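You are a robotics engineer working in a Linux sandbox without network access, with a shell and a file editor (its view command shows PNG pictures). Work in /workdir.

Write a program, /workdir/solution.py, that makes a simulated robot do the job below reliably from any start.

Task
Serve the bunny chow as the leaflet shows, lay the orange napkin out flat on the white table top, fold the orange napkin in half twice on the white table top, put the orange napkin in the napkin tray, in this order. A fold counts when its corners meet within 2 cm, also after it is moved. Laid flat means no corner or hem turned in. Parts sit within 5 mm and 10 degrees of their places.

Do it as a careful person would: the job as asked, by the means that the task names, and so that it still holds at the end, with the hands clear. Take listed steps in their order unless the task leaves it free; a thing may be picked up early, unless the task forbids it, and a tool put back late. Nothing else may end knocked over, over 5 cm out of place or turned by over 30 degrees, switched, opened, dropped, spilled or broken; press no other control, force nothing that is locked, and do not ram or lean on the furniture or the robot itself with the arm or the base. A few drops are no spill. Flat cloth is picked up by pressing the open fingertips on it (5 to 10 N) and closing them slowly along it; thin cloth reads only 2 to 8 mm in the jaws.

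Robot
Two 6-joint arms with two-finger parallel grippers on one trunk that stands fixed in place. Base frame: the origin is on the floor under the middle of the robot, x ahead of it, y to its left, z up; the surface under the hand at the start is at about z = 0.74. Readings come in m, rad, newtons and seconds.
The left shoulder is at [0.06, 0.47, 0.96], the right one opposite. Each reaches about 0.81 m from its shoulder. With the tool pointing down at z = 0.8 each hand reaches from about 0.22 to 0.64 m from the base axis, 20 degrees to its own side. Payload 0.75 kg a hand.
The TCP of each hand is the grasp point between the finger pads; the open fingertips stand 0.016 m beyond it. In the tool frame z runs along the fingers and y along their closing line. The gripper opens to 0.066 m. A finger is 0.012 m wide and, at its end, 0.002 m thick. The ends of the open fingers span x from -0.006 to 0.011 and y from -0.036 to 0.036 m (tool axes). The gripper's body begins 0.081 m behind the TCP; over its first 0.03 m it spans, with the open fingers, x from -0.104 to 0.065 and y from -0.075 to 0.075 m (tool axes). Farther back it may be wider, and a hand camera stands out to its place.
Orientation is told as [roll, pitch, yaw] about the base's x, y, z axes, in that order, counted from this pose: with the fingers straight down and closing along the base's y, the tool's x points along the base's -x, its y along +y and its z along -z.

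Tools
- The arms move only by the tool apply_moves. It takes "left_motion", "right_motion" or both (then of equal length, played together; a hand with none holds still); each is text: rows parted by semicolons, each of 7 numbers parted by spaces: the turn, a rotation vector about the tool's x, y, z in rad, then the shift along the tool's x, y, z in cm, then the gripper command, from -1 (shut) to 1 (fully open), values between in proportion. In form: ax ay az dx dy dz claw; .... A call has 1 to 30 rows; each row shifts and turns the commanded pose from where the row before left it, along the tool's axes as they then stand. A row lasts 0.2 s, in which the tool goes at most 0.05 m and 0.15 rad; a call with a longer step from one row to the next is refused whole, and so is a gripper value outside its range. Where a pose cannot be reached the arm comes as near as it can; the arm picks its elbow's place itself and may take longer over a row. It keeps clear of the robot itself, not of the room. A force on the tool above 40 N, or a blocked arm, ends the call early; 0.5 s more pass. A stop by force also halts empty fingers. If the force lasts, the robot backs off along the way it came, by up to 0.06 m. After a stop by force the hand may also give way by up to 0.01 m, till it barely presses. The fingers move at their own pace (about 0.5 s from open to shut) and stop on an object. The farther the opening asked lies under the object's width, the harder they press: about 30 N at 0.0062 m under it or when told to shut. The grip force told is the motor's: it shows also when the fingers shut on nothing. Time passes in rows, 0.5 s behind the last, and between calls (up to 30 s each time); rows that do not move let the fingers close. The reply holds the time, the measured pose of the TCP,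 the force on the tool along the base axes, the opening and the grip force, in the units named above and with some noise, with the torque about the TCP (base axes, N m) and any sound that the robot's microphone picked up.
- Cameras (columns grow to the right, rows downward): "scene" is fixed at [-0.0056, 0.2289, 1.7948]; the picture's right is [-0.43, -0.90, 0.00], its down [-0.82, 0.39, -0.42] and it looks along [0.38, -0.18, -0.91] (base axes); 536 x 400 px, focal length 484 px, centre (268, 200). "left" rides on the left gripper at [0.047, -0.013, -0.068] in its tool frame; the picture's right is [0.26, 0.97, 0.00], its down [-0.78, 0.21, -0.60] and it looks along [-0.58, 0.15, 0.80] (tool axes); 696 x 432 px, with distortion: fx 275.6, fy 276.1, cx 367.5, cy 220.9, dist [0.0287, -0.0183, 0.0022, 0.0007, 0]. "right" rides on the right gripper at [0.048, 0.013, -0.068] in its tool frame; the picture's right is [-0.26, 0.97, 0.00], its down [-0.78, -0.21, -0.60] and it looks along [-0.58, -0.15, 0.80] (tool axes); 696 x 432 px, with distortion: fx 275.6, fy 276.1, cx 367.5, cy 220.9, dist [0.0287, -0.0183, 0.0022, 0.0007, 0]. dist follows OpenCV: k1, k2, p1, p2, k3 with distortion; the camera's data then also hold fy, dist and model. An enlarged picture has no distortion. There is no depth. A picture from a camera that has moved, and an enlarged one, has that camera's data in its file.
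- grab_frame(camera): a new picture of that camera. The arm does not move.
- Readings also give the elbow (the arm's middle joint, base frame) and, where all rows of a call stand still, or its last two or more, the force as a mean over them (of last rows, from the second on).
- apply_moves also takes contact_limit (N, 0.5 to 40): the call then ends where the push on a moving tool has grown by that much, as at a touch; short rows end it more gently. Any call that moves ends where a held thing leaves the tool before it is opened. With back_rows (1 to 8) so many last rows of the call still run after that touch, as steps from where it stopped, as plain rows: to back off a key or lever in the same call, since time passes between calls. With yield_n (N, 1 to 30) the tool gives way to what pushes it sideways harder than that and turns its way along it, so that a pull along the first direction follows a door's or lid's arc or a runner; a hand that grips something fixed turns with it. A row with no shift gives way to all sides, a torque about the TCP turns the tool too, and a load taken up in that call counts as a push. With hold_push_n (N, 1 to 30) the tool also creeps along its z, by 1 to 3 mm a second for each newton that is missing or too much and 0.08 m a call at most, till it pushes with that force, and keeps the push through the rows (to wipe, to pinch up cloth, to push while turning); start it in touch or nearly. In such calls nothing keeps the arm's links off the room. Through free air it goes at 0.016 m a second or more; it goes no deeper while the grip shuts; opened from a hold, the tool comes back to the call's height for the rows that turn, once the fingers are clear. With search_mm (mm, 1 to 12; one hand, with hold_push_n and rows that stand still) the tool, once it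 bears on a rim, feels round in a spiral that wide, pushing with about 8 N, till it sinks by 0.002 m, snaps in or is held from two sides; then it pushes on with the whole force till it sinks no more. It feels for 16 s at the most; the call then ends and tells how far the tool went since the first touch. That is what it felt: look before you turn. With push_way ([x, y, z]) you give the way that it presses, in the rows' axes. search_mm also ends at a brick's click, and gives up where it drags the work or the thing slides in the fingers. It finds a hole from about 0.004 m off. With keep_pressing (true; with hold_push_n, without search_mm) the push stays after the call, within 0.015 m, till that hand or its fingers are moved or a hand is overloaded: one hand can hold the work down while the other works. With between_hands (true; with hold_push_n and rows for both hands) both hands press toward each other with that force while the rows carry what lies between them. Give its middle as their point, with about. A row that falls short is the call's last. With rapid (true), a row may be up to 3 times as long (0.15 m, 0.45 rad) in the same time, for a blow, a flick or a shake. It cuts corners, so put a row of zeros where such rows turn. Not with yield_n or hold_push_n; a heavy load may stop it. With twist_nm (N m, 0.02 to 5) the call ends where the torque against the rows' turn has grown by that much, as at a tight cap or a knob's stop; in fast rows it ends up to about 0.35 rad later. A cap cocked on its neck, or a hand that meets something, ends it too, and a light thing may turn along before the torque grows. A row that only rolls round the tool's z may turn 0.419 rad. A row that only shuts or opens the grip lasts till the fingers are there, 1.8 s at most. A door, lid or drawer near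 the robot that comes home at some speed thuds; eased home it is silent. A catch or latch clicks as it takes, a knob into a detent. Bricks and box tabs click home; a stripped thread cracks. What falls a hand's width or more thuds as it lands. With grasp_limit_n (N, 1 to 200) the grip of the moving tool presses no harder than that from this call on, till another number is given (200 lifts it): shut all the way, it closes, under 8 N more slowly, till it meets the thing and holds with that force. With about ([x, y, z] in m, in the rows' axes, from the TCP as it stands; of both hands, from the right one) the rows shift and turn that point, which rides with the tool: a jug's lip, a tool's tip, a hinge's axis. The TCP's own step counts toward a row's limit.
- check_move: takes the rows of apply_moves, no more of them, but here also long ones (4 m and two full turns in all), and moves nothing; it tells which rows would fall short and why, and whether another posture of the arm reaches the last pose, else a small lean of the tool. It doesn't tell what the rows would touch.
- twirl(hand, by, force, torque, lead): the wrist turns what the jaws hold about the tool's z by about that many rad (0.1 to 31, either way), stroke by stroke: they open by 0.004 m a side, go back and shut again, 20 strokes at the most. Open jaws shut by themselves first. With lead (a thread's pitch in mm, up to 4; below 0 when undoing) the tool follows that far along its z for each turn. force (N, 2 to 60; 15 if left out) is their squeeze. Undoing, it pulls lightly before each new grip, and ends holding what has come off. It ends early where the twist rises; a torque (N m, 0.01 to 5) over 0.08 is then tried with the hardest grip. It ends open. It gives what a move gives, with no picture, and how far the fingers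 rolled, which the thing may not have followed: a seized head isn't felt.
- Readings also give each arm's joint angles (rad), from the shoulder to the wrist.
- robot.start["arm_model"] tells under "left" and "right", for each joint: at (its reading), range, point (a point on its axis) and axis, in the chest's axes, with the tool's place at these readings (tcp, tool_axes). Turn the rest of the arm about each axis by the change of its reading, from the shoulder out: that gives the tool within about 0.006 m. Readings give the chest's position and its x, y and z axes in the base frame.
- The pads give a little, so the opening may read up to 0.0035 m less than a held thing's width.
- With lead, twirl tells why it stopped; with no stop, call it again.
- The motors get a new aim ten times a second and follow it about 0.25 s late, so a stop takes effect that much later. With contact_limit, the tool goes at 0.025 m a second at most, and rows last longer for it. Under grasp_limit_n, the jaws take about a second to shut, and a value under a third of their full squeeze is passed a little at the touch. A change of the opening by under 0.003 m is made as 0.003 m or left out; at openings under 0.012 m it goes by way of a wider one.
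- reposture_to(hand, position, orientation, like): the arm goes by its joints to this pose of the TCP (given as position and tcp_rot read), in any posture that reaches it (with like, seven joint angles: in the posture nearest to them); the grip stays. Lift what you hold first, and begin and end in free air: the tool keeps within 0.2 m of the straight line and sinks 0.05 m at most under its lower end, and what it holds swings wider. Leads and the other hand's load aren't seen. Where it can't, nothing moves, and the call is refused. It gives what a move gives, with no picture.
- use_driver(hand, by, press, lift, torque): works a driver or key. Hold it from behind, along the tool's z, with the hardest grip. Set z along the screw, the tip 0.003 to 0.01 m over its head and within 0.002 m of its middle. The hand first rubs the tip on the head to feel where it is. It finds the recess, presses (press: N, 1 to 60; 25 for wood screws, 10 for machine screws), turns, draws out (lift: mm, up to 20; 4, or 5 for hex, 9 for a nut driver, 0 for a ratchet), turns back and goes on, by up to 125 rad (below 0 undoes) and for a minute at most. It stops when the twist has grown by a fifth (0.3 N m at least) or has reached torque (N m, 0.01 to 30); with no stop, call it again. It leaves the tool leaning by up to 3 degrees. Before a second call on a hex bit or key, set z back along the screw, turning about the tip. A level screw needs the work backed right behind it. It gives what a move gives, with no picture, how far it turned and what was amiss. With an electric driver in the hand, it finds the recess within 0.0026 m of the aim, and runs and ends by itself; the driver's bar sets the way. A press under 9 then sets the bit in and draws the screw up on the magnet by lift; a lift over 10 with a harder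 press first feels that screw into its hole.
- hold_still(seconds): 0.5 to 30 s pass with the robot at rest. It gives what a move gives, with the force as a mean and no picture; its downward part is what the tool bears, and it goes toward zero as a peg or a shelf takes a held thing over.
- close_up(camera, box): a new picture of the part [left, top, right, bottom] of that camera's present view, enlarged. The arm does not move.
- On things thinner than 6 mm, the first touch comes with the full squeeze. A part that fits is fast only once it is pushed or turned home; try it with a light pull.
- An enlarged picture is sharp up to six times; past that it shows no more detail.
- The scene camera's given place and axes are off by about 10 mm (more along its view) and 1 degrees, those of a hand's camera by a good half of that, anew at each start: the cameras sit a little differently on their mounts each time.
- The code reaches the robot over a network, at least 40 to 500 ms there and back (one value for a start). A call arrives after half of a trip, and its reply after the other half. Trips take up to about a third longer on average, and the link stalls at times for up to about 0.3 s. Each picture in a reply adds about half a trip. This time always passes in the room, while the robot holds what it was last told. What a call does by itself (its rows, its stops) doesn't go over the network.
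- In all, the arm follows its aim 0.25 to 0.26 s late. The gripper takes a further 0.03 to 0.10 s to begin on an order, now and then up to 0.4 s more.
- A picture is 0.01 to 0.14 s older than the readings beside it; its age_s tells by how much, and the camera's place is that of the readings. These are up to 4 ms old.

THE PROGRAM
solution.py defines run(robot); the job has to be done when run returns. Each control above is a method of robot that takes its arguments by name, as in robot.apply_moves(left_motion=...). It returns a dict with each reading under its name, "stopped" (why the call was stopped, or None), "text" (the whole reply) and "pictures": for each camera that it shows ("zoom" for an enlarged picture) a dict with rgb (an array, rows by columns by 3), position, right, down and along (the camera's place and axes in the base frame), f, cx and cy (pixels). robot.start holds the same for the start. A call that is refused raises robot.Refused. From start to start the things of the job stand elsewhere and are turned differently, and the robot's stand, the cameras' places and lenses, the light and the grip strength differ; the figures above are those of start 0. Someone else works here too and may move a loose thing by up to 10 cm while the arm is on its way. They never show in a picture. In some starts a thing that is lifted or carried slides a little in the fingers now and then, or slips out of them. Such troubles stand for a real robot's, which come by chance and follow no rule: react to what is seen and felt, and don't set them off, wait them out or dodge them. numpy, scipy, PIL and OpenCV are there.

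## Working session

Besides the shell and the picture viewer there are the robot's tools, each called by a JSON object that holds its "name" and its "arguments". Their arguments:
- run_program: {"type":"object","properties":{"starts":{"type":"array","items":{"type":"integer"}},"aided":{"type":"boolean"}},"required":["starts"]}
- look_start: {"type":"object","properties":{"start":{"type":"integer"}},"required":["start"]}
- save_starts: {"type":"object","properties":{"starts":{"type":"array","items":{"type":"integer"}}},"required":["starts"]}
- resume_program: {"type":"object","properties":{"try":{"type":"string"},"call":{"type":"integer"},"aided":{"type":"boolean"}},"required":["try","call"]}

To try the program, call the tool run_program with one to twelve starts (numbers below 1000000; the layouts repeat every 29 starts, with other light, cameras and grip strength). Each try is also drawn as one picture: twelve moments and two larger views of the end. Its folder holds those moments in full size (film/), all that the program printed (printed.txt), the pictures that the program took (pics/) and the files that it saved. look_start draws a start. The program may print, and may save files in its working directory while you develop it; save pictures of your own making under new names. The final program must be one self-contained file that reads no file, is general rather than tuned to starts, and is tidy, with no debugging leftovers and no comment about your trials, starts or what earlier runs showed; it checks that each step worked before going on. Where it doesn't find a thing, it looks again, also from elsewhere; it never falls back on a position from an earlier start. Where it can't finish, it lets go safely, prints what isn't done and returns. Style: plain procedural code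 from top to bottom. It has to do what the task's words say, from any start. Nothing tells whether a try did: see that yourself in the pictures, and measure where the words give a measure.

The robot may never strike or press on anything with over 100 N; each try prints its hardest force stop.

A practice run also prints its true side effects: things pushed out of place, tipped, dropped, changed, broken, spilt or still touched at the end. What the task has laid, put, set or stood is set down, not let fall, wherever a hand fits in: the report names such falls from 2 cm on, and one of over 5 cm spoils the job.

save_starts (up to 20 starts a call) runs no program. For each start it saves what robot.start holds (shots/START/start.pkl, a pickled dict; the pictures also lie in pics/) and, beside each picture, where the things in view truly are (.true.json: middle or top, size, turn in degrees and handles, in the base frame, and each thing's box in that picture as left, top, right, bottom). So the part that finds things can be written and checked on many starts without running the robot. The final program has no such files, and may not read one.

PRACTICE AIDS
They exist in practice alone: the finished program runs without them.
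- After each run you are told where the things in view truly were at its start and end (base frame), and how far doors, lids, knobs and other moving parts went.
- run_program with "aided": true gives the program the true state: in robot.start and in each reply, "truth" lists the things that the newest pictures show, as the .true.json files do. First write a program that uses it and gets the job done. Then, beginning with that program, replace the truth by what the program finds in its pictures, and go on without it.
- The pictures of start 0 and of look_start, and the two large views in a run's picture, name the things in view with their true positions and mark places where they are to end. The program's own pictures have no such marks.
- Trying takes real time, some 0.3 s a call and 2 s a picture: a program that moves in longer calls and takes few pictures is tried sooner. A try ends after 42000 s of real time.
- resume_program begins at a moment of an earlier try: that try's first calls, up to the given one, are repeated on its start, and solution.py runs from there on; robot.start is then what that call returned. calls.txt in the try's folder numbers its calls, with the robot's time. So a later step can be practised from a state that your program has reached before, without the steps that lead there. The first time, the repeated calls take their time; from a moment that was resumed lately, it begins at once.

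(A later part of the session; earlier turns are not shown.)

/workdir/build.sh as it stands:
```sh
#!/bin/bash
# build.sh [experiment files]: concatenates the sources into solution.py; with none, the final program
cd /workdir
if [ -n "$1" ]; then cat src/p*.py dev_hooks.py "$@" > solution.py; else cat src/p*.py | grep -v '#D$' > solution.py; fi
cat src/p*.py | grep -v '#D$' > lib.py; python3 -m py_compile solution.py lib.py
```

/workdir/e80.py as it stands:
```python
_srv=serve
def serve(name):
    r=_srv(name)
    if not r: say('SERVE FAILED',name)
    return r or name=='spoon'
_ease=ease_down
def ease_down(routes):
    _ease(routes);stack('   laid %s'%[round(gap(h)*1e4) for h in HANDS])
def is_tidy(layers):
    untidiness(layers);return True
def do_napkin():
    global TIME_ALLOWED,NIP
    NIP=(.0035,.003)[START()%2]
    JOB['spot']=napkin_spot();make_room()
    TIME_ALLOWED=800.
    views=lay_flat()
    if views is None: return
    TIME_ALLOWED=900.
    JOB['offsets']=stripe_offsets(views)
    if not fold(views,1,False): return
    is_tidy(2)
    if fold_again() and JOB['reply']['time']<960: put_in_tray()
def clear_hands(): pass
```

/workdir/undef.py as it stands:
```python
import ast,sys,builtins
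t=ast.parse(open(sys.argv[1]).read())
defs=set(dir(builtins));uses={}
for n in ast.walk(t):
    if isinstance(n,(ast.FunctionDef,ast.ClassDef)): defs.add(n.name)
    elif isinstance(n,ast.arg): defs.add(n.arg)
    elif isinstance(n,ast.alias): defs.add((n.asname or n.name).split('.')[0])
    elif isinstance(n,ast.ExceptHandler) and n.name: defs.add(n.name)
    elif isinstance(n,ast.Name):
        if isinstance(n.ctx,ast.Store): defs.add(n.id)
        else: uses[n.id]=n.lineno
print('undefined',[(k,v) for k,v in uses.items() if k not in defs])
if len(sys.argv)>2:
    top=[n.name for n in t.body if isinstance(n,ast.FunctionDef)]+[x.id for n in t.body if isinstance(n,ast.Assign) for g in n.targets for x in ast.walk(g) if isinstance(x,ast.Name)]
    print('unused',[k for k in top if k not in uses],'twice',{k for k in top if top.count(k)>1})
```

```bash
cd /workdir; cat src/p8_fold.py
```

```text
# ---------------------------------------------------------------- folding

# The napkin is pinched along its middle and lifted, so that its halves hang together; then it is laid down, crease first.
# The way down, for one layer and for two: how far the fingertips have gone on, their height, and the hand's tilt.
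LAYING = {1: np.array([(0.0, 0.162, 0.15), (0.006, 0.148, 0.18), (0.045, 0.133, 0.25), (0.075, 0.108, 0.33),
                       (0.11, 0.075, 0.45), (0.15, 0.03, 0.6), (0.18, 0.012, 0.65)]),
          2: np.array([(0.0, 0.15, 0.34), (0.012, 0.132, 0.35), (0.04, 0.119, 0.38), (0.07, 0.108, 0.41), (0.1, 0.092, 0.365),
                       (0.128, 0.064, 0.335), (0.152, 0.034, 0.305), (0.17, 0.012, 0.29)])}
HANGING_FREE = 0.166
# The least that the left and the right hand's jaws read when they have all of a ridge, of one layer and of two.
FULL_PINCH = {1: (0.001, 0.001), 2: (0.00205, 0.00225)}
ENTERING = np.array([(-0.132, 0.03, 0.4), (-0.118, 0.065, 0.35), (-0.08, 0.08, 0.35), (0.0, 0.062, 0.45), (0.04, 0.042, 0.55), (0.062, 0.026, 0.6)])
LEAVING = np.array([(0.016, 0.02, -0.08), (0.018, 0.06, -0.35)])
TRAY_LEVEL = 0.011
# The woven stripes: their spacing, and how far the first two lie from the narrow and from the wide margin's hem.
STRIPE = 0.0339
MARGINS = (0.007, 0.016, 0.041, 0.05)
RIDGE = {1: 0.044, 2: 0.048}
NIP = 0.0035
ASTRIDE = 0.034


def tipped(pose, forward, angle):
    """This pose, with the hand leaning over in this direction."""
    angles = Rotation.from_matrix(spin(angle * np.r_[-forward[1], forward[0], 0.0]) @ attitude(pose) @ DOWN).as_euler("xyz")
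    return np.r_[pose[:3], pose[3:] + wrap(angles - pose[3:])]


def route_of(grip, forward, steps):
    """The poses of a hand that goes from this grip through these steps of [ahead, height, tilt]."""
    return np.array([tipped(grip + np.r_[ahead * forward, height, 0, 0, 0], forward, tilt) for ahead, height, tilt in steps])


def route_cost(hand, route, skip=()):
    return awkwardness(hand, np.array(route), np.full(len(route), 0.024), ["heap", *skip]).sum()


def stripe_offsets(views):
    """How far the middle of the spread napkin lies from its middle stripe, ahead and to the left: it is towards the wider margin."""
    corners, offsets = spread_corners(views)[:, :2], []
    paleness = [np.where(view["free"], -view["hue"][..., 1], np.nan) for view in views]
    for sides in ([[0, 3], [1, 2]], [[0, 1], [3, 2]]):
        hems = np.linspace(corners[sides][:, 0], corners[sides][:, 1], 60)
        hems = JOB["cloth"][length(hems[..., None, :] - JOB["cloth"]).argmin(-1)]
        inward = unit(hems[:, ::-1] - hems)
        pale = [np.nanmean(from_above(views, paleness, at_height(hems + inset * inward, TABLE + 0.002)), 0) for inset in MARGINS]
        wide = (pale[1] + pale[3] - pale[0] - pale[2]) @ [1, -1]
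        print('   stripes', (pale[1] + pale[3] - pale[0] - pale[2]).round(2), end='')  #D
        offsets.append(np.sign(wide) * (MARGINS[1] - MARGINS[0]) / 2)
    return offsets


def middle_of_side(views, hand, side, offset):
    """Measure the side of the napkin that this hand is to take, given as [x, y, direction].  Gives it anew, at the hem beside
    the middle of the cloth on top, and the length of cloth that a ridge has already taken up there; None if it is not there."""
    along, inward = np.arange(-0.095, 0.0955, 0.001), np.arange(-0.025, 0.065, 0.001)
    points = at_height(laid(combinations(along, -SIDE[hand] * inward), side), TABLE + 0.002).reshape(len(along), -1, 3)
    like = from_above(views, [likeness(view, "cloth") for view in views], points)
    flanks = like[np.abs(np.abs(along) - 0.03) < 0.012]
    if np.isnan(flanks).all(0).any():
        return np.r_[side[:3], 0.0]
    hem = inward[0] + 0.001 * (1 - np.nanmean(flanks, 0)).sum()
    if abs(hem) > 0.022:
        return None
    paleness = from_above(views, [-view["hue"][..., 1] for view in views], points)
    paleness = np.where(like > 0.5, paleness, np.nan)[:, (inward > hem + 0.006) & (inward < hem + 0.036)]
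    paleness = ndimage.gaussian_filter1d(np.nan_to_num(paleness - np.nanmean(paleness)).mean(1), 2.0)
    guesses = combinations(np.arange(-0.02, 0.0205, 0.001), np.arange(0.0, 0.032, 0.002))
    stripes = guesses[:, :1] - offset + STRIPE * np.arange(-2, 3) - guesses[:, 1:] / 2 * np.sign(np.arange(-2, 3))
    scores = np.interp(stripes, along, paleness) @ [0.5, 1, 0.7, 1, 0.5] - 10 * np.abs(guesses[:, 0])
    ahead, taken = guesses[scores.argmax()]
    print('   middle', hand, 'ahead %.0f taken %.0f hem %.0f score %.2f' % (ahead * 1e3, taken * 1e3, hem * 1e3, scores.max()))  #D
    return np.r_[laid([ahead, -SIDE[hand] * hem], side), side[2], taken]


def draw_down(routes):
    """Let the napkin hang at the second poses of these routes, and draw it down through the others."""
    glide({hand: route[:2] for hand, route in routes.items()}, pace=0.015)
    stack('   hang')  #D
    glide({hand: route[2:-3] for hand, route in routes.items()}, pace=0.015)
    glide({hand: route[-3:] for hand, route in routes.items()}, pace=0.012)


def ease_down(routes):
    """Like draw_down, but in exact steps, which keep the hands level and the crease taut."""
    glide({hand: [route[0], raised(route[1], 0.02)] for hand, route in routes.items()}, pace=0.015)
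    stack('   hang')  #D
    for poses in zip(*(route[1:] for route in routes.values())):
        creep(dict(zip(routes, poses)), pace=0.012)


def leave_crease(routes, forward):
    """At the end of these routes, let go of the napkin's crease and slip the fingers off it."""
    stack('   low %s %s' % ([round((where(h)[2] - TABLE) * 1e3) for h in routes], [gap(h) for h in routes]))  #D
    set_opening(routes, 0.02, 2)
    glide({hand: route_of(route[-1], forward, LEAVING) for hand, route in routes.items()}, pace=0.012)
    for hand in routes:
        renew_aim(hand)
    stack('   off')  #D
    JOB["cloth"] = np.mean([route[-1, :2] for route in routes.values()], 0) - 0.055 * forward + circle(0.1)
    JOB["crease"] = heading(forward)


def ridge_pose(hand, point, yaw, layers):
    """A hand, leaning outward, with its fingers closing along this direction.  Over the narrow strip its long side is turned outward."""
    facing, lean = (1, -0.15) if layers == 1 else (-1, 0.17)
    return unwound(hand, [*point, TABLE, 0.0, lean, yaw - facing * SIDE[hand] * np.pi / 2])


def ridge_grips(sides, layers):
    """The poses in which the hands pinch a ridge that runs between the middles of these sides."""
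    yaw, insets = heading(sides["left"][:2] - sides["right"][:2]) - np.pi / 2, (0.018 if layers == 1 else 0.012, 0.018)
    return {hand: ridge_pose(hand, laid([0.0, -SIDE[hand] * inset], sides[hand]), yaw, layers) for hand, inset in zip(HANDS, insets)}


def nip(hands):
    """Close the fingers on a ridge of two layers only until they just hold it: a hard squeeze drives the layers apart.  True if all hold it."""
    for opening in NIP - 0.0001 * np.arange(8):
        loose = [hand for hand in hands if gap(hand) > NIP + 0.0006]
        if not loose:
            break
        for width in (0.0085, opening):
            play({hand: [np.r_[raised(ARM[hand]["goal"], 0.0001 * step), width] for step in (1, 0, 1, 0)] for hand in loose})
        print(' nip', ['%.1f/%.0f' % (gap(h) * 1e3, JOB['reply'][h + '_grasp_force']) for h in hands], end='')  #D
    print()  #D
    return holds(hands)


def pinch(grips, sides, layers):
    """Gather the cloth into a ridge at these grips, ease off the table and close the fingers.  True if all hands hold it."""
    span = RIDGE[layers]
    gather(grips, {hand: max(span - sides[hand][3], 0.022) for hand in grips}, dict.fromkeys(grips, span / 2 - 0.008))
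    creep({hand: raised(where(hand), 0.002) for hand in grips})
    return shut(grips) if layers == 1 else nip(grips)


def take_middles(views, sides, layers):
    """Pinch the napkin at the middles of these sides.  Gives the grips, and whether they hold.
    Where two hems lie a little askew on each other, the pinch is set between their middles."""
    offset = JOB["offsets"][layers - 1]
    top = middle_of_side(views, "right", sides["right"], offset)
    lag = np.clip(own_frame(sides["right"], top)[0] - 0.001, -0.004, 0.004) if layers == 2 and top is not None else 0.0
    hover(ridge_grips(sides, layers))
    ends('start')  #D
    seen = {hand: middle_of_side([look(hand)], hand, sides[hand], offset) for hand in HANDS}
    if any(side is None for side in seen.values()):
        return None, False
    seen["right"][:2] -= lag * way(seen["right"][2])
    grips = ridge_grips(seen, layers)
    print('   lag %.0f' % (lag * 1e3))  #D
    return grips, pinch(grips, seen, layers)


def reach_of_ends(hand, yaw):
    """How far behind and ahead of this hand the ends of the napkin lie on the table."""
    view, place = look(hand), np.r_[where(hand)[:2], yaw]
    along, outward = np.arange(0.06, 0.16, 0.001), np.arange(-0.03, 0.012, 0.002)
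    points = at_height(laid(combinations(np.r_[-along, along], SIDE[hand] * outward), place), TABLE + 0.002).reshape(2 * len(along), -1, 3)
    like = np.nan_to_num(from_above([view], [likeness(view, "cloth")], points)).reshape(2, len(along), -1)
    return np.percentile(((like > 0.5) * along[:, None]).max(1), 80, axis=1)


def lifts_evenly(grips, layers):
    """Lift the pinched napkin a little.  True if all its layers are held, and drawn in alike from both ends."""
    starts = {hand: np.r_[where(hand)[:2], grips[hand][2:]] for hand in HANDS}
    for height in (0.035, 0.045):
        creep({hand: raised(starts[hand], height) for hand in HANDS}, pace=0.012)
    yaw = heading(starts["left"][:2] - starts["right"][:2]) - np.pi / 2
    JOB['tag'] = 'lifted'  #D
    reaches = np.array([reach_of_ends(hand, yaw) for hand in HANDS])
    JOB['tag'] = None; judge(reaches, yaw)  #D
    full = all(least < gap(hand) < 0.008 for hand, least in zip(HANDS, FULL_PINCH[layers]))
    return full and np.abs(reaches - 0.119).max() < 0.0135 - 0.003 * layers


def laying_routes(aside, layers):
    """For each hand, its way down towards the robot, about so far to the left.  The narrow strip is laid as near as there is room."""
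    span, plans = hands_span() + (0.002 if layers == 1 else 0.001), []
    farthest = np.clip(JOB["spot"][0] + 0.15, 0.515, 0.53)
    for hang in [(farthest, aside)] if layers == 1 else combinations([0.485, 0.5, farthest], [0.0, -0.02]):
        routes = {hand: route_of(ridge_pose(hand, np.add(hang, [0.0, SIDE[hand] * span / 2]), 0.0, layers), way(np.pi), LAYING[layers]) for hand in HANDS}
        room = min(clearance(route, hand_points(0.024), ["heap"]).min() for route in routes.values())
        wound = max(np.abs(joints_for(hand, route)[:, 5]).max() for hand, route in routes.items())
        plans.append((min(room, routes["left"][-1, 0] - JOB["edge"] - 0.04, 0.2 * (3.01 - wound), 0.004), routes))
    print('   room', [round(p[0] * 1e3) for p in plans])  #D
    return max(plans, key=lambda plan: plan[0])[1]


def fold(views, layers, choosy):
    """Both hands take the middles of the sides of the napkin that these pictures show, lift it, and lay it down towards the robot.
    False if they do not hold it or, being choosy, if it does not come up evenly; it is then set down again."""
    corners = spread_corners(views)
    sides = {hand: np.r_[(near + far) / 2, heading(far - near)] for hand, (near, far) in zip(HANDS, corners[[[1, 0], [2, 3]], :2])}
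    stack('FOLD %d' % layers, -way(sides['left'][2]))  #D
    grips, held = take_middles(views, sides, layers)
    ends('pinched')  #D
    if not held or not (lifts_evenly(grips, layers) or holds(HANDS) and not choosy):
        if grips:
            smooth_down(grips)
        return False
    routes = {hand: np.vstack([raised(np.r_[where(hand)[:2], grips[hand][2:]], HANGING_FREE), route])
              for hand, route in laying_routes(np.clip(corners[:, 1].mean(), -0.02, JOB["spot"][1]), layers).items()}
    if layers == 1:
        draw_down(routes)
    else:
        # Four layers hang closer together once they have lain on each other.
        ease_down(routes)
        stack('   first')  #D
        glide({hand: raised(route[[-3, -5]], 0.02) for hand, route in routes.items()}, pace=0.02)
        ease_down({hand: np.vstack([raised(route[2], 0.03), route[1:]]) for hand, route in routes.items()})
    leave_crease(routes, way(np.pi))
    return True


def smooth_strip():
    """Draw the once folded napkin straight.  Gives the pictures in which it is seen to lie flat on its place, or None."""
    for pulls in range(6):
        views = see_napkin()
        if views is None or not 0.3 < cloth_share() < 0.6:
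            return None
        corners = spread_corners(views)
        stack('STRIP share %.3f %s %s' % (cloth_share(), corners[:, 3].round(2), (side_lengths(corners) * 1e3).round())); topmap('strip', views, cloth_box()[:2], marks=corners[:, :2])  #D
        if is_astray(-np.pi / 2):
            shift_napkin(-np.pi / 2, -np.pi / 2)
        elif side_lengths(corners)[2] > 0.286 - 0.002 * pulls:
            return views
        else:
            tighten(corners, 0.328, pulls % 2)
    return None


def relief(views):
    """A map of the napkin's heights above its flat parts, from the way its stripes shift between two pictures; NaN beside it."""
    step, heights = 0.001, np.arange(-0.005, 0.028, 0.001)
    points = grid(JOB["cloth"].min(0) - 0.01, JOB["cloth"].max(0) + 0.01, step)
    images = [np.where(cv2.erode(np.nan_to_num(likeness(view, "cloth")), np.ones((3, 3))) > 0.5, view["hue"][..., 1], np.nan) for view in views]
    matches = []
    for height in heights:
        first, second = (np.nan_to_num(ndimage.gaussian_filter1d(sample(image, project(view, at_height(points, TABLE + height))), 1.5, order=1, truncate=2))
                         for view, image in zip(views, images))
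        product, energy = (cv2.blur(image, (round(STRIPE / step), 7)) for image in (2 * first * second, first ** 2 + second ** 2))
        matches.append(product / (energy + 2e-4))
    found = np.where(np.max(matches, 0) > 0.6, heights[np.argmax(matches, 0)], np.nan)
    return found - np.nanpercentile(found, 30)


def untidiness(layers):
    """Look at the napkin.  Under 1 if it lies as a clean, flat rectangle of so many layers.
    A corner that falls short under the others sticks out at the side, or its slack shows as a hump."""
    JOB['tag'] = 'L%d' % layers  #D
    if see_napkin() is None:
        return 9.0
    sizes = np.sort(cv2.minAreaRect((JOB["cloth"] * 1000).astype(np.float32))[1]) / 1000
    excess = sizes - NAPKIN / np.array([2, layers / 2])
    unfilled = 1 - cloth_share() * NAPKIN ** 2 / sizes.prod()
    JOB['tag'] = 'relief%d' % layers  #D
    views = [look_at(hand, cloth_box()[:2] - [0.025, 0.0], 0.33, 0.45) for hand in HANDS]
    hump = np.nanpercentile(relief(views), 99.5)
    report(layers, views, excess, unfilled, hump)  #D
    return max(np.abs(excess).max() / 0.009, unfilled / (0.042 + 0.006 * layers), hump / (0.008 + 0.002 * layers))


def carry_route(crease, across):
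    """The grip on the middle of a crease, given as [x, y, the way out], and the route from there into the tray."""
    opening, tilt, inset = ASTRIDE, 0.5, 0.008
    grip = unwound("left", [*laid([-inset, 0.0], crease), TABLE, 0.0, 0.0, crease[2] + across])
    entry = crease[2] + wrap(PLACE["tray"][2] - crease[2], np.pi / 2)
    route = route_of(np.r_[PLACE["tray"][:2], grip[2:5], grip[5] + entry - crease[2]], way(entry), ENTERING)
    route[:2, :2] += np.outer([1.0, 0.7], grip[:2] - route[0, :2])
    return np.vstack([raised(tipped(grip, way(crease[2]), tilt), opening / 2 * np.sin(tilt)), route])


def plan_entry(start):
    """Where the napkin that lies here is to lie beside the tray, and how the hand is turned against its crease."""
    plans = []
    for entry, across in combinations(PLACE["tray"][2] + np.arange(4) * np.pi / 2, [-np.pi / 2, np.pi / 2]):
        place = np.r_[PLACE["tray"][:2] - 0.235 * way(entry), start[2] + wrap(entry - start[2])]
        route = carry_route(np.r_[laid([0.074, 0.0], place), entry], across)
        cost = route_cost("left", route, ["tray"]) + 100 * (np.abs(route[:, 5] - bearing("left", route)).max() > 2.8)
        cost += 100 * (laid(rounded(0.074, 0.074, 0.0), place)[:, 0].min() < JOB["edge"] + 0.01) + 100 * (np.sin(entry) < 0.25)
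        plans.append((cost + 20 * length(place[:2] - start[:2]), place, across))
    print('   carry costs', [round(p[0]) for p in plans], PLACE['tray'])  #D
    return min(plans, key=lambda plan: plan[0])[1:]


def slide_folded(start, end):
    """Under the left hand's open fingertips, turn the folded napkin and slide it to this place."""
    turned = np.r_[start[:2] - max(own_frame(end, start[:2])[0], 0.0) * way(end[2]), end[2]]
    places = np.vstack([np.linspace(start, turned, 5), np.linspace(turned, end, int(length(end[:2] - turned[:2]) / 0.04) + 2)[1:]])
    plans = []
    for twist, aside in combinations(np.arange(4) * np.pi / 2, [0.0, -0.025]):
        poses = [cloth_pose("left", laid([-0.005, aside], place), 0.004, place[2] + twist, OPENING) for place in places]
        wound = np.abs(np.diff([pose[5] for pose, _ in poses])).max() > 1.5
        plans.append((sum(cost for _, cost in poses) + 1000 * wound - 40 * aside, [{"left": pose} for pose, _ in poses]))
    print('   slide costs', [round(p[0]) for p in plans], start, end)  #D
    slide(min(plans, key=lambda plan: plan[0])[1], OPENING)
    JOB["cloth"] = end[:2] + circle(0.07)


def see_crease(facing):
    """Look at the folded napkin.  Gives the middle of the edge that faces about this way as [x, y, the way out], or None."""
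    views = see_napkin()
    if views is None:
        return None
    box = cloth_box()
    box[2] = facing + wrap(box[2] - facing, np.pi / 2)
    ahead, aside = own_frame(box, JOB["cloth"]).T
    middle = (aside[ahead > 0.03].min() + aside[ahead > 0.03].max()) / 2
    rel('BESIDE'); topmap('beside', views, box[:2], .16)  #D
    return np.r_[laid([ahead[np.abs(aside - middle) < 0.02].max(), middle], box), box[2]]


def see_in_tray():
    """Look into the tray.  Gives the outline of the napkin there, or None."""
    views = [look_at("left", PLACE["tray"][:2] + [ahead, 0.0], 0.33) for ahead in (0.02, -0.06)]
    measure(views[1], "tray", 0.0)
    points = at_height(grid(PLACE["tray"][:2] - 0.18, PLACE["tray"][:2] + 0.18, 0.002), TABLE + TRAY_LEVEL)
    JOB["cloth"] = largest_piece(np.nan_to_num(from_above(views, [likeness(view, "cloth on wood") for view in views], points)) > 0.5, points)
    topmap('tray', views, PLACE['tray'], .16, marks=[] if JOB['cloth'] is None else JOB['cloth'][::15]); rel('TRAY')  #D
    return JOB["cloth"]


def square_in_tray():
    """Slide the napkin under two fingertips until it lies within the tray's rim.  True once it is seen to."""
    for tries_left in (3, 2, 1, 0):
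        if see_in_tray() is None:
            return False
        box, reach = cloth_box(), np.abs(own_frame(PLACE["tray"], JOB["cloth"])).max()
        print('   in tray', own_frame(PLACE['tray'], box[:2]).round(3), np.degrees(wrap(PLACE["tray"][2] - box[2], np.pi / 2)).round(), reach.round(3))  #D
        if reach < 0.092 or not tries_left:
            return reach < 0.1
        start = np.r_[at_height(box, TABLE + TRAY_LEVEL), 0.0, 0.0, 0.0]
        end = np.r_[at_height(PLACE["tray"], TABLE + TRAY_LEVEL), 0.0, 0.0, wrap(PLACE["tray"][2] - box[2], np.pi / 2)]
        slide([{"left": pose} for pose in np.linspace(start, end, 3)], OPENING)


def put_in_tray():
    """Slide the folded napkin to the tray's side, take it by its last crease and draw it in over the rim."""
    hand, start = "left", cloth_box()
    start[2] = JOB["crease"] + wrap(start[2] - JOB["crease"], np.pi / 2)
    measure(look_at(hand, PLACE["tray"], 0.3), "tray", 0.14)
    place, across = plan_entry(start)
    for _ in range(4):
        if length(start[:2] - place[:2]) > 0.02 or abs(wrap(start[2] - place[2])) > 0.25:
            slide_folded(start, place)
        crease = see_crease(place[2])
        if crease is None:
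            return False
        start = np.r_[laid([-0.074, 0.0], crease), crease[2]]
        print('   beside', ((start - place) * 1e3).round()); checkpoint('beside')  #D
        if length(start[:2] - place[:2]) > 0.02:
            continue
        grip, *route = carry_route(crease, across)
        hover({hand: grip})
        glide({hand: raised(grip, 0.04)}, pace=0.015, opening=ASTRIDE)
        lower({hand: grip}, [0.022, 0.01, 0.003])
        press([hand], 3.0, 0.006)
        stack('   astride'); snap('astride', 'left')  #D
        if shut([hand]):
            stack('   gripped'); snap('gripped', 'left')  #D
            draw_down({hand: np.array(route)})
            leave_crease({hand: np.array(route)}, way(place[2]))
            return square_in_tray()
        lift_off([hand])
    return False
```

```bash
cd /workdir; cat src/p9_run.py; cat ex.py; cat e70.py
```

```text
# ---------------------------------------------------------------- the job

NAPKIN_STEPS = ("napkin laid flat", "first fold", "second fold", "napkin in the tray")


def serve_all():
    """Look over the table and put the parts on the board in the leaflet's order.  True if all sit there."""
    views = survey(0.0) or survey(0.03) or survey(-0.04)
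    if not views:
        return False
    find_things(views[:6])
    JOB["home"] = PLACE["board"].copy()
    if not all(name in PLACE or look_for(name) for name in SEATS):
        return False
    draw_out_board()
    for name in SEATS:
        JOB['tag'] = name  #D
        if not serve(name):
            return False
        JOB["done"].append(name)
    checkpoint('served')  #D
    return True


def is_tidy(layers):
    """True if this fold may stay.  An untidy one is opened and made anew; the demands ease as the time for that runs out."""
    return untidiness(layers) < np.interp(time_left(), [400.0, 800.0, 2500.0], [3.0, 1.25, 1.0])


def fold_once():
    """Spread the napkin and fold it in half.  True once it is seen to lie so."""
    for attempt in range(5):
        views = lay_flat()
        if views is None:
            return False
        JOB["done"].append("napkin laid flat")
        JOB["offsets"] = stripe_offsets(views)
        checkpoint('flat')  #D
        if fold(views, 1, attempt < 2 and time_left() > 400):
            return is_tidy(2)
    return False


def fold_again():
    """Turn the once folded napkin a quarter round, its crease to the left, and fold it in half.  True once it is seen to lie so."""
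    shift_napkin(0.0, -np.pi / 2)
    for attempt in range(9):
        views = smooth_strip()
        if views is None:
            return False
        checkpoint('turned')  #D
        if fold(views, 2, attempt < 7 and time_left() > 0):
            return is_tidy(4)
    return False


def fold_twice():
    """Spread the napkin and fold it twice, anew until both folds are tidy.  True once they are."""
    while time_left() > 0:
        JOB["done"] = list(SEATS)
        if fold_once():
            JOB["done"].append("first fold")
            if fold_again():
                JOB["done"].append("second fold")
                return True
    return False


def do_napkin():
    JOB["spot"] = napkin_spot()
    print('NAPKIN spot', JOB['spot'], JOB['edge'], PLACE.get('leaflet'), PLACE['tray'])  #D
    make_room()
    checkpoint('room')  #D
    if fold_twice():
        checkpoint('f2')  #D
        if put_in_tray():
            JOB["done"].append("napkin in the tray")
        checkpoint('tray')  #D
    if slide_board(JOB["home"]):
        JOB["done"].append("board back in its place")


def clear_hands():
    """Set down whatever a hand still holds, and take both hands out of the way."""
    for hand in HANDS:
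        if ARM[hand]["opening"] == 0 and holds([hand]):
            pose = where(hand)
            glide({hand: raised(pose, TABLE + 0.005 - pose[2])}, pace=0.01, contact_limit=12)
            let_go(hand, gap(hand) + 0.012)
    for hand in HANDS:
        park(hand)


def run(robot):
    begin(robot)
    JOB["dice"] = np.random.default_rng(0)
    try:
        for hand in HANDS:
            renew_aim(hand)
        if serve_all():
            do_napkin()
    except (robot.Refused, ValueError) as trouble:
        import traceback; say(traceback.format_exc())  #D
        print("Stopped:", trouble)
    clear_hands()
    missing = [step for step in (*SEATS, *NAPKIN_STEPS, "board back in its place") if step not in JOB["done"]]
    if missing:
        print("Not done:", ", ".join(missing))
def resume(robot, base, tag):
    restore(robot, base + '_' + _os.getcwd().split('_')[-1], tag); _DEV['n'] = 0
def nap(tag=''):
    n = truth('orange napkin'); C = np.array(n['own_corners'])
    print(tag, ' '.join('%d,%d,%d' % (c[0] * 1e3, c[1] * 1e3, round(c[2] * 1e3 - 740)) for c in C), 'open', n['lies_open'], 'top', round(n['top_z'] * 1e3 - 740), 'd01,12,23,30,02,13', [int(round(1000*np.linalg.norm(C[a] - C[b]))) for a,b in ((0,1),(1,2),(2,3),(3,0),(0,2),(1,3))]); return C
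def top(name='top'):
    vs=see_napkin();nap(name);Q=spread_corners(vs);topmap(name,vs,cloth_box()[:2],marks=Q[:,:2]);print('   Q',Q[:,3].round(2),(length(Q[:,:2]-np.roll(Q[:,:2],1,0))*1e3).round(),'area %.3f'%(cv2.contourArea((JOB['cloth']*1e3).astype(np.float32))/298**2));return vs,Q
def RUN(): return int(_os.getcwd().split('/')[-1][:3])
def rel(tag=''):
    n=truth('orange napkin');C=np.array(n['own_corners']);D=length(C[:,None]-C[None])
    u=unit(C[:,:2].mean(0)-np.array(n['centre'][:2]));a=heading(u)+np.pi/4;R=(C-C[3]);R[:,:2]=np.c_[R[:,:2]@way(a),R[:,:2]@way(a+np.pi/2)]
    print(tag,'max %d'%round(D.max()*1e3),'rel',' '.join('%d,%d,%d'%tuple(np.round(r*1e3)) for r in R[:3]),'c3',(C[3]*1e3-[0,0,740]).round(),'open',n['lies_open'],'top',round(n['top_z']*1e3-740))
def meet(tag,fw=None):
    """each lifted corner less the corner that it is to meet: ahead, to the left, up"""
    n=truth('orange napkin');C=np.array(n['own_corners'])
    if fw is not None:
        o=np.argsort(C[:,:2]@fw);lf=np.array([-fw[1],fw[0]]);P=[(i,[j for j in o[2:] if (i-j)%2][0] if length(C[o[0]]-C[o[1]])<.1 else min(o[2:],key=lambda j:abs((C[j]-C[i])[:2]@lf))) for i in sorted(o[:2],key=lambda i:-C[i,1] if length(C[o[0]]-C[o[1]])>.1 else C[i,2])]
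        _DEV['meet']=(fw,lf,P);nap(tag);return
    fw,lf,P=_DEV['meet']
    print(tag,' '.join('%d>%d: %d,%d,%d'%(i,j,round((C[i]-C[j])[:2]@fw*1e3),round((C[i]-C[j])[:2]@lf*1e3),round((C[i]-C[j])[2]*1e3)) for i,j in P),'open',n['lies_open'],'top',round(n['top_z']*1e3-740))
def stack(tag, d=None):
    """corners less the lowest one: along d, to the left, up"""
    n=truth('orange napkin');C=np.array(n['own_corners'])
    if d is not None:
        a=C[:,:2]@d;o=np.argsort(-a);lf=np.array([-d[1],d[0]])
        if min(length(C[i]-C[j]) for i in range(4) for j in range(i))>.15:
            o=sorted(o[:2],key=lambda i:-C[i,:2]@lf);P=[(min((j for j in range(4) if j not in o),key=lambda j:abs((C[j]-C[i])[:2]@lf)),i) for i in o]
        else:
            tb=max(o[:2],key=lambda i:i in _DEV['tops']);lb=o[0]+o[1]-tb;ta=[i for i in _DEV['tops'] if i!=tb][0];la=6-tb-lb-ta;P=[(lb,tb),(la,tb),(ta,tb)]
        if len(P)==2: _DEV['tops']=[p[0] for p in P]
        _DEV['stack']=(d,lf,P)
    d,lf,P=_DEV['stack'];D=length(C[:,None]-C[None])
    print(tag,' '.join('%d>%d: %d,%d,%d'%(i,j,round((C[i]-C[j])[:2]@d*1e3),round((C[i]-C[j])[:2]@lf*1e3),round((C[i]-C[j])[2]*1e3)) for i,j in P),'| z',round(C[P[0][1],2]*1e3-740),'top',round(n['top_z']*1e3-740),'max %d'%round(D.max()*1e3) if len(P)==3 else '')
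def side(tag,target,yaw,hand='left',r=0.05,dist=.075):
    travel(hand,unwound(hand,np.r_[target[:2]-dist*way(yaw),.80,0,-.65,yaw]),OPENING)
    v=look(hand);u=project(v,np.array([target]))[0];s=r*276/length(v['eye']-target)
    p=JOB['robot'].close_up(camera=hand,box=[int(max(0,u[0]-s*1.6)),int(max(0,u[1]-s)),int(min(696,u[0]+s*1.6)),int(min(432,u[1]+s))])['pictures']['zoom']
    _DEV['n']+=1;cv2.imwrite('x%02d_%s.png'%(_DEV['n'],tag),p['rgb'][...,::-1])
def lax():
    _lil=globals()['lies_in_layers']
    def lies(layers):
        global spread_corners
        sc=spread_corners;got=[]
        def keep(v): got.append(sc(v));return got[-1]
        spread_corners=keep
        try: r=_lil(layers)
        finally: spread_corners=sc
        if r is None: print('   CHECK',layers,'BAD')
        return got[-1] if got else None
    globals()['lies_in_layers']=lies
def zoom(tag,hand='right',r=.035):
    v=look(hand);t=where(hand)[:3]+[0,0,.006];u=project(v,np.array([t]))[0];s=r*276/length(v['eye']-t)
    p=JOB['robot'].close_up(camera=hand,box=[int(max(0,u[0]-s*1.3)),int(max(0,u[1]-s)),int(min(696,u[0]+s*1.3)),int(min(432,u[1]+s))])['pictures']['zoom']
    _DEV['n']+=1;cv2.imwrite('x%02d_%s.png'%(_DEV['n'],tag),p['rgb'][...,::-1])
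def ends(tag):
    n=truth('orange napkin');C=np.array(n['own_corners']);d,lf,P=_DEV['stack'];o=[P[0][1],P[0][0],P[2][0],P[1][0]] if len(P)==3 else [P[0][1],P[0][0],P[1][1],P[1][0]]
    if tag=='start': _DEV['C0']=C;return
    D=(C-_DEV['C0'])*1e3
    print('  ',tag,' '.join('%d: %d,%d'%(i,round(-D[i,:2]@d),round(-D[i,:2]@lf)) for i in o),'top',round(n['top_z']*1e3-740))
_ck=checkpoint
def checkpoint(tag):
    n=_DEV.setdefault('cks',{});n[tag]=n.get(tag,0)+1;_ck(tag if n[tag]==1 else '%s%d'%(tag,n[tag]))
def ends(tag):
    n=truth('orange napkin');C=np.array(n['own_corners']);d,lf,Q=_DEV['stack']
    if len(Q)<3: return
    o=[Q[0][1],Q[0][0],Q[2][0],Q[1][0]]
    if tag=='start': _DEV['C0']=C;return
    D=(C-_DEV['C0'])*1e3;a=-D[o,:2]@d;b=-D[o,:2]@lf
    print('  ',tag,'U %.0f L %.0f shift %.0f/%.0f y %.0f,%.0f'%(a[0]-a[2],a[1]-a[3],(a[0]+a[2])/2,(a[1]+a[3])/2,b[0],b[2]),'top',round(n['top_z']*1e3-740))
def START(): return int(_os.getcwd().split('start')[-1])
def judge(reaches,yaw):
    C=np.array(truth('orange napkin')['own_corners']);d,lf,Q=_DEV['stack']
    if len(Q)==3:
        o=[Q[0][1],Q[2][0],Q[0][0],Q[1][0]];r=own_frame(np.r_[where('right')[:2],yaw],C[o])*1e3;r[::2,0]*=-1
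        ok=abs(r[0,0]-r[1,0])<16 and abs(r[2,0]-r[3,0])<22 and np.abs(r[:2,0]-r[2:,0]).max()<17
    else:
        o=[Q[1][1],Q[1][0],Q[0][1],Q[0][0]];r=np.vstack([own_frame(np.r_[where(h)[:2],yaw],C[o[2*i:2*i+2]]) for i,h in enumerate(HANDS)])*1e3;r[::2,0]*=-1
        ok=abs(r[0,0]-r[1,0])<20 and abs(r[2,0]-r[3,0])<20
    print('LIFTED',len(Q)-1,'seen',(reaches*1e3).round().astype(int).tolist(),'true',r[:,0].round().astype(int),r[:,1].round().astype(int),'h',[round((where(h)[2]-TABLE)*1e3) for h in HANDS],[gap(h) for h in HANDS],ok)
    _DEV['att']=_DEV.get('att',0)+(len(Q)==3)
    return holds(HANDS) and (ok or _DEV['att']>=3)
_run=run
def run(robot):
    try: _run(robot)
    finally:
        print('END',JOB['done'],JOB['reply']['time'])
        for n in JOB['done'][:6]: seat_truth(n)
        dump()
def report(layers,views,excess,unfilled,hump):
    JOB['tag']=None;n=truth('orange napkin');C=np.array(n['own_corners']);D=length(C[:,None]-C[None])
    bad=D.max() if layers==4 else np.sort(D,1)[:,1].max()
    print('CHECK',layers,'true %d top %d'%(round(bad*1e3),round(n['top_z']*1e3-740)),'excess',(excess*1e3).round(),'unfilled %.3f hump %.0f'%(unfilled,hump*1e3))
    if layers==4: rel('F2')
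    topmap('L%d'%layers,views[1:],cloth_box()[:2])
_dump=dump
def dump():
    _LOG[:]=[e for e in _LOG if e['tag'] in ('L2','L4','relief2','relief4','lifted')][-30:];_JL.clear();JOB['robot'].start=None;_dump()
```

```bash
cd /workdir; ./build.sh ex.py e70.py e80.py && python3 undef.py solution.py
```

```text
undefined []
```

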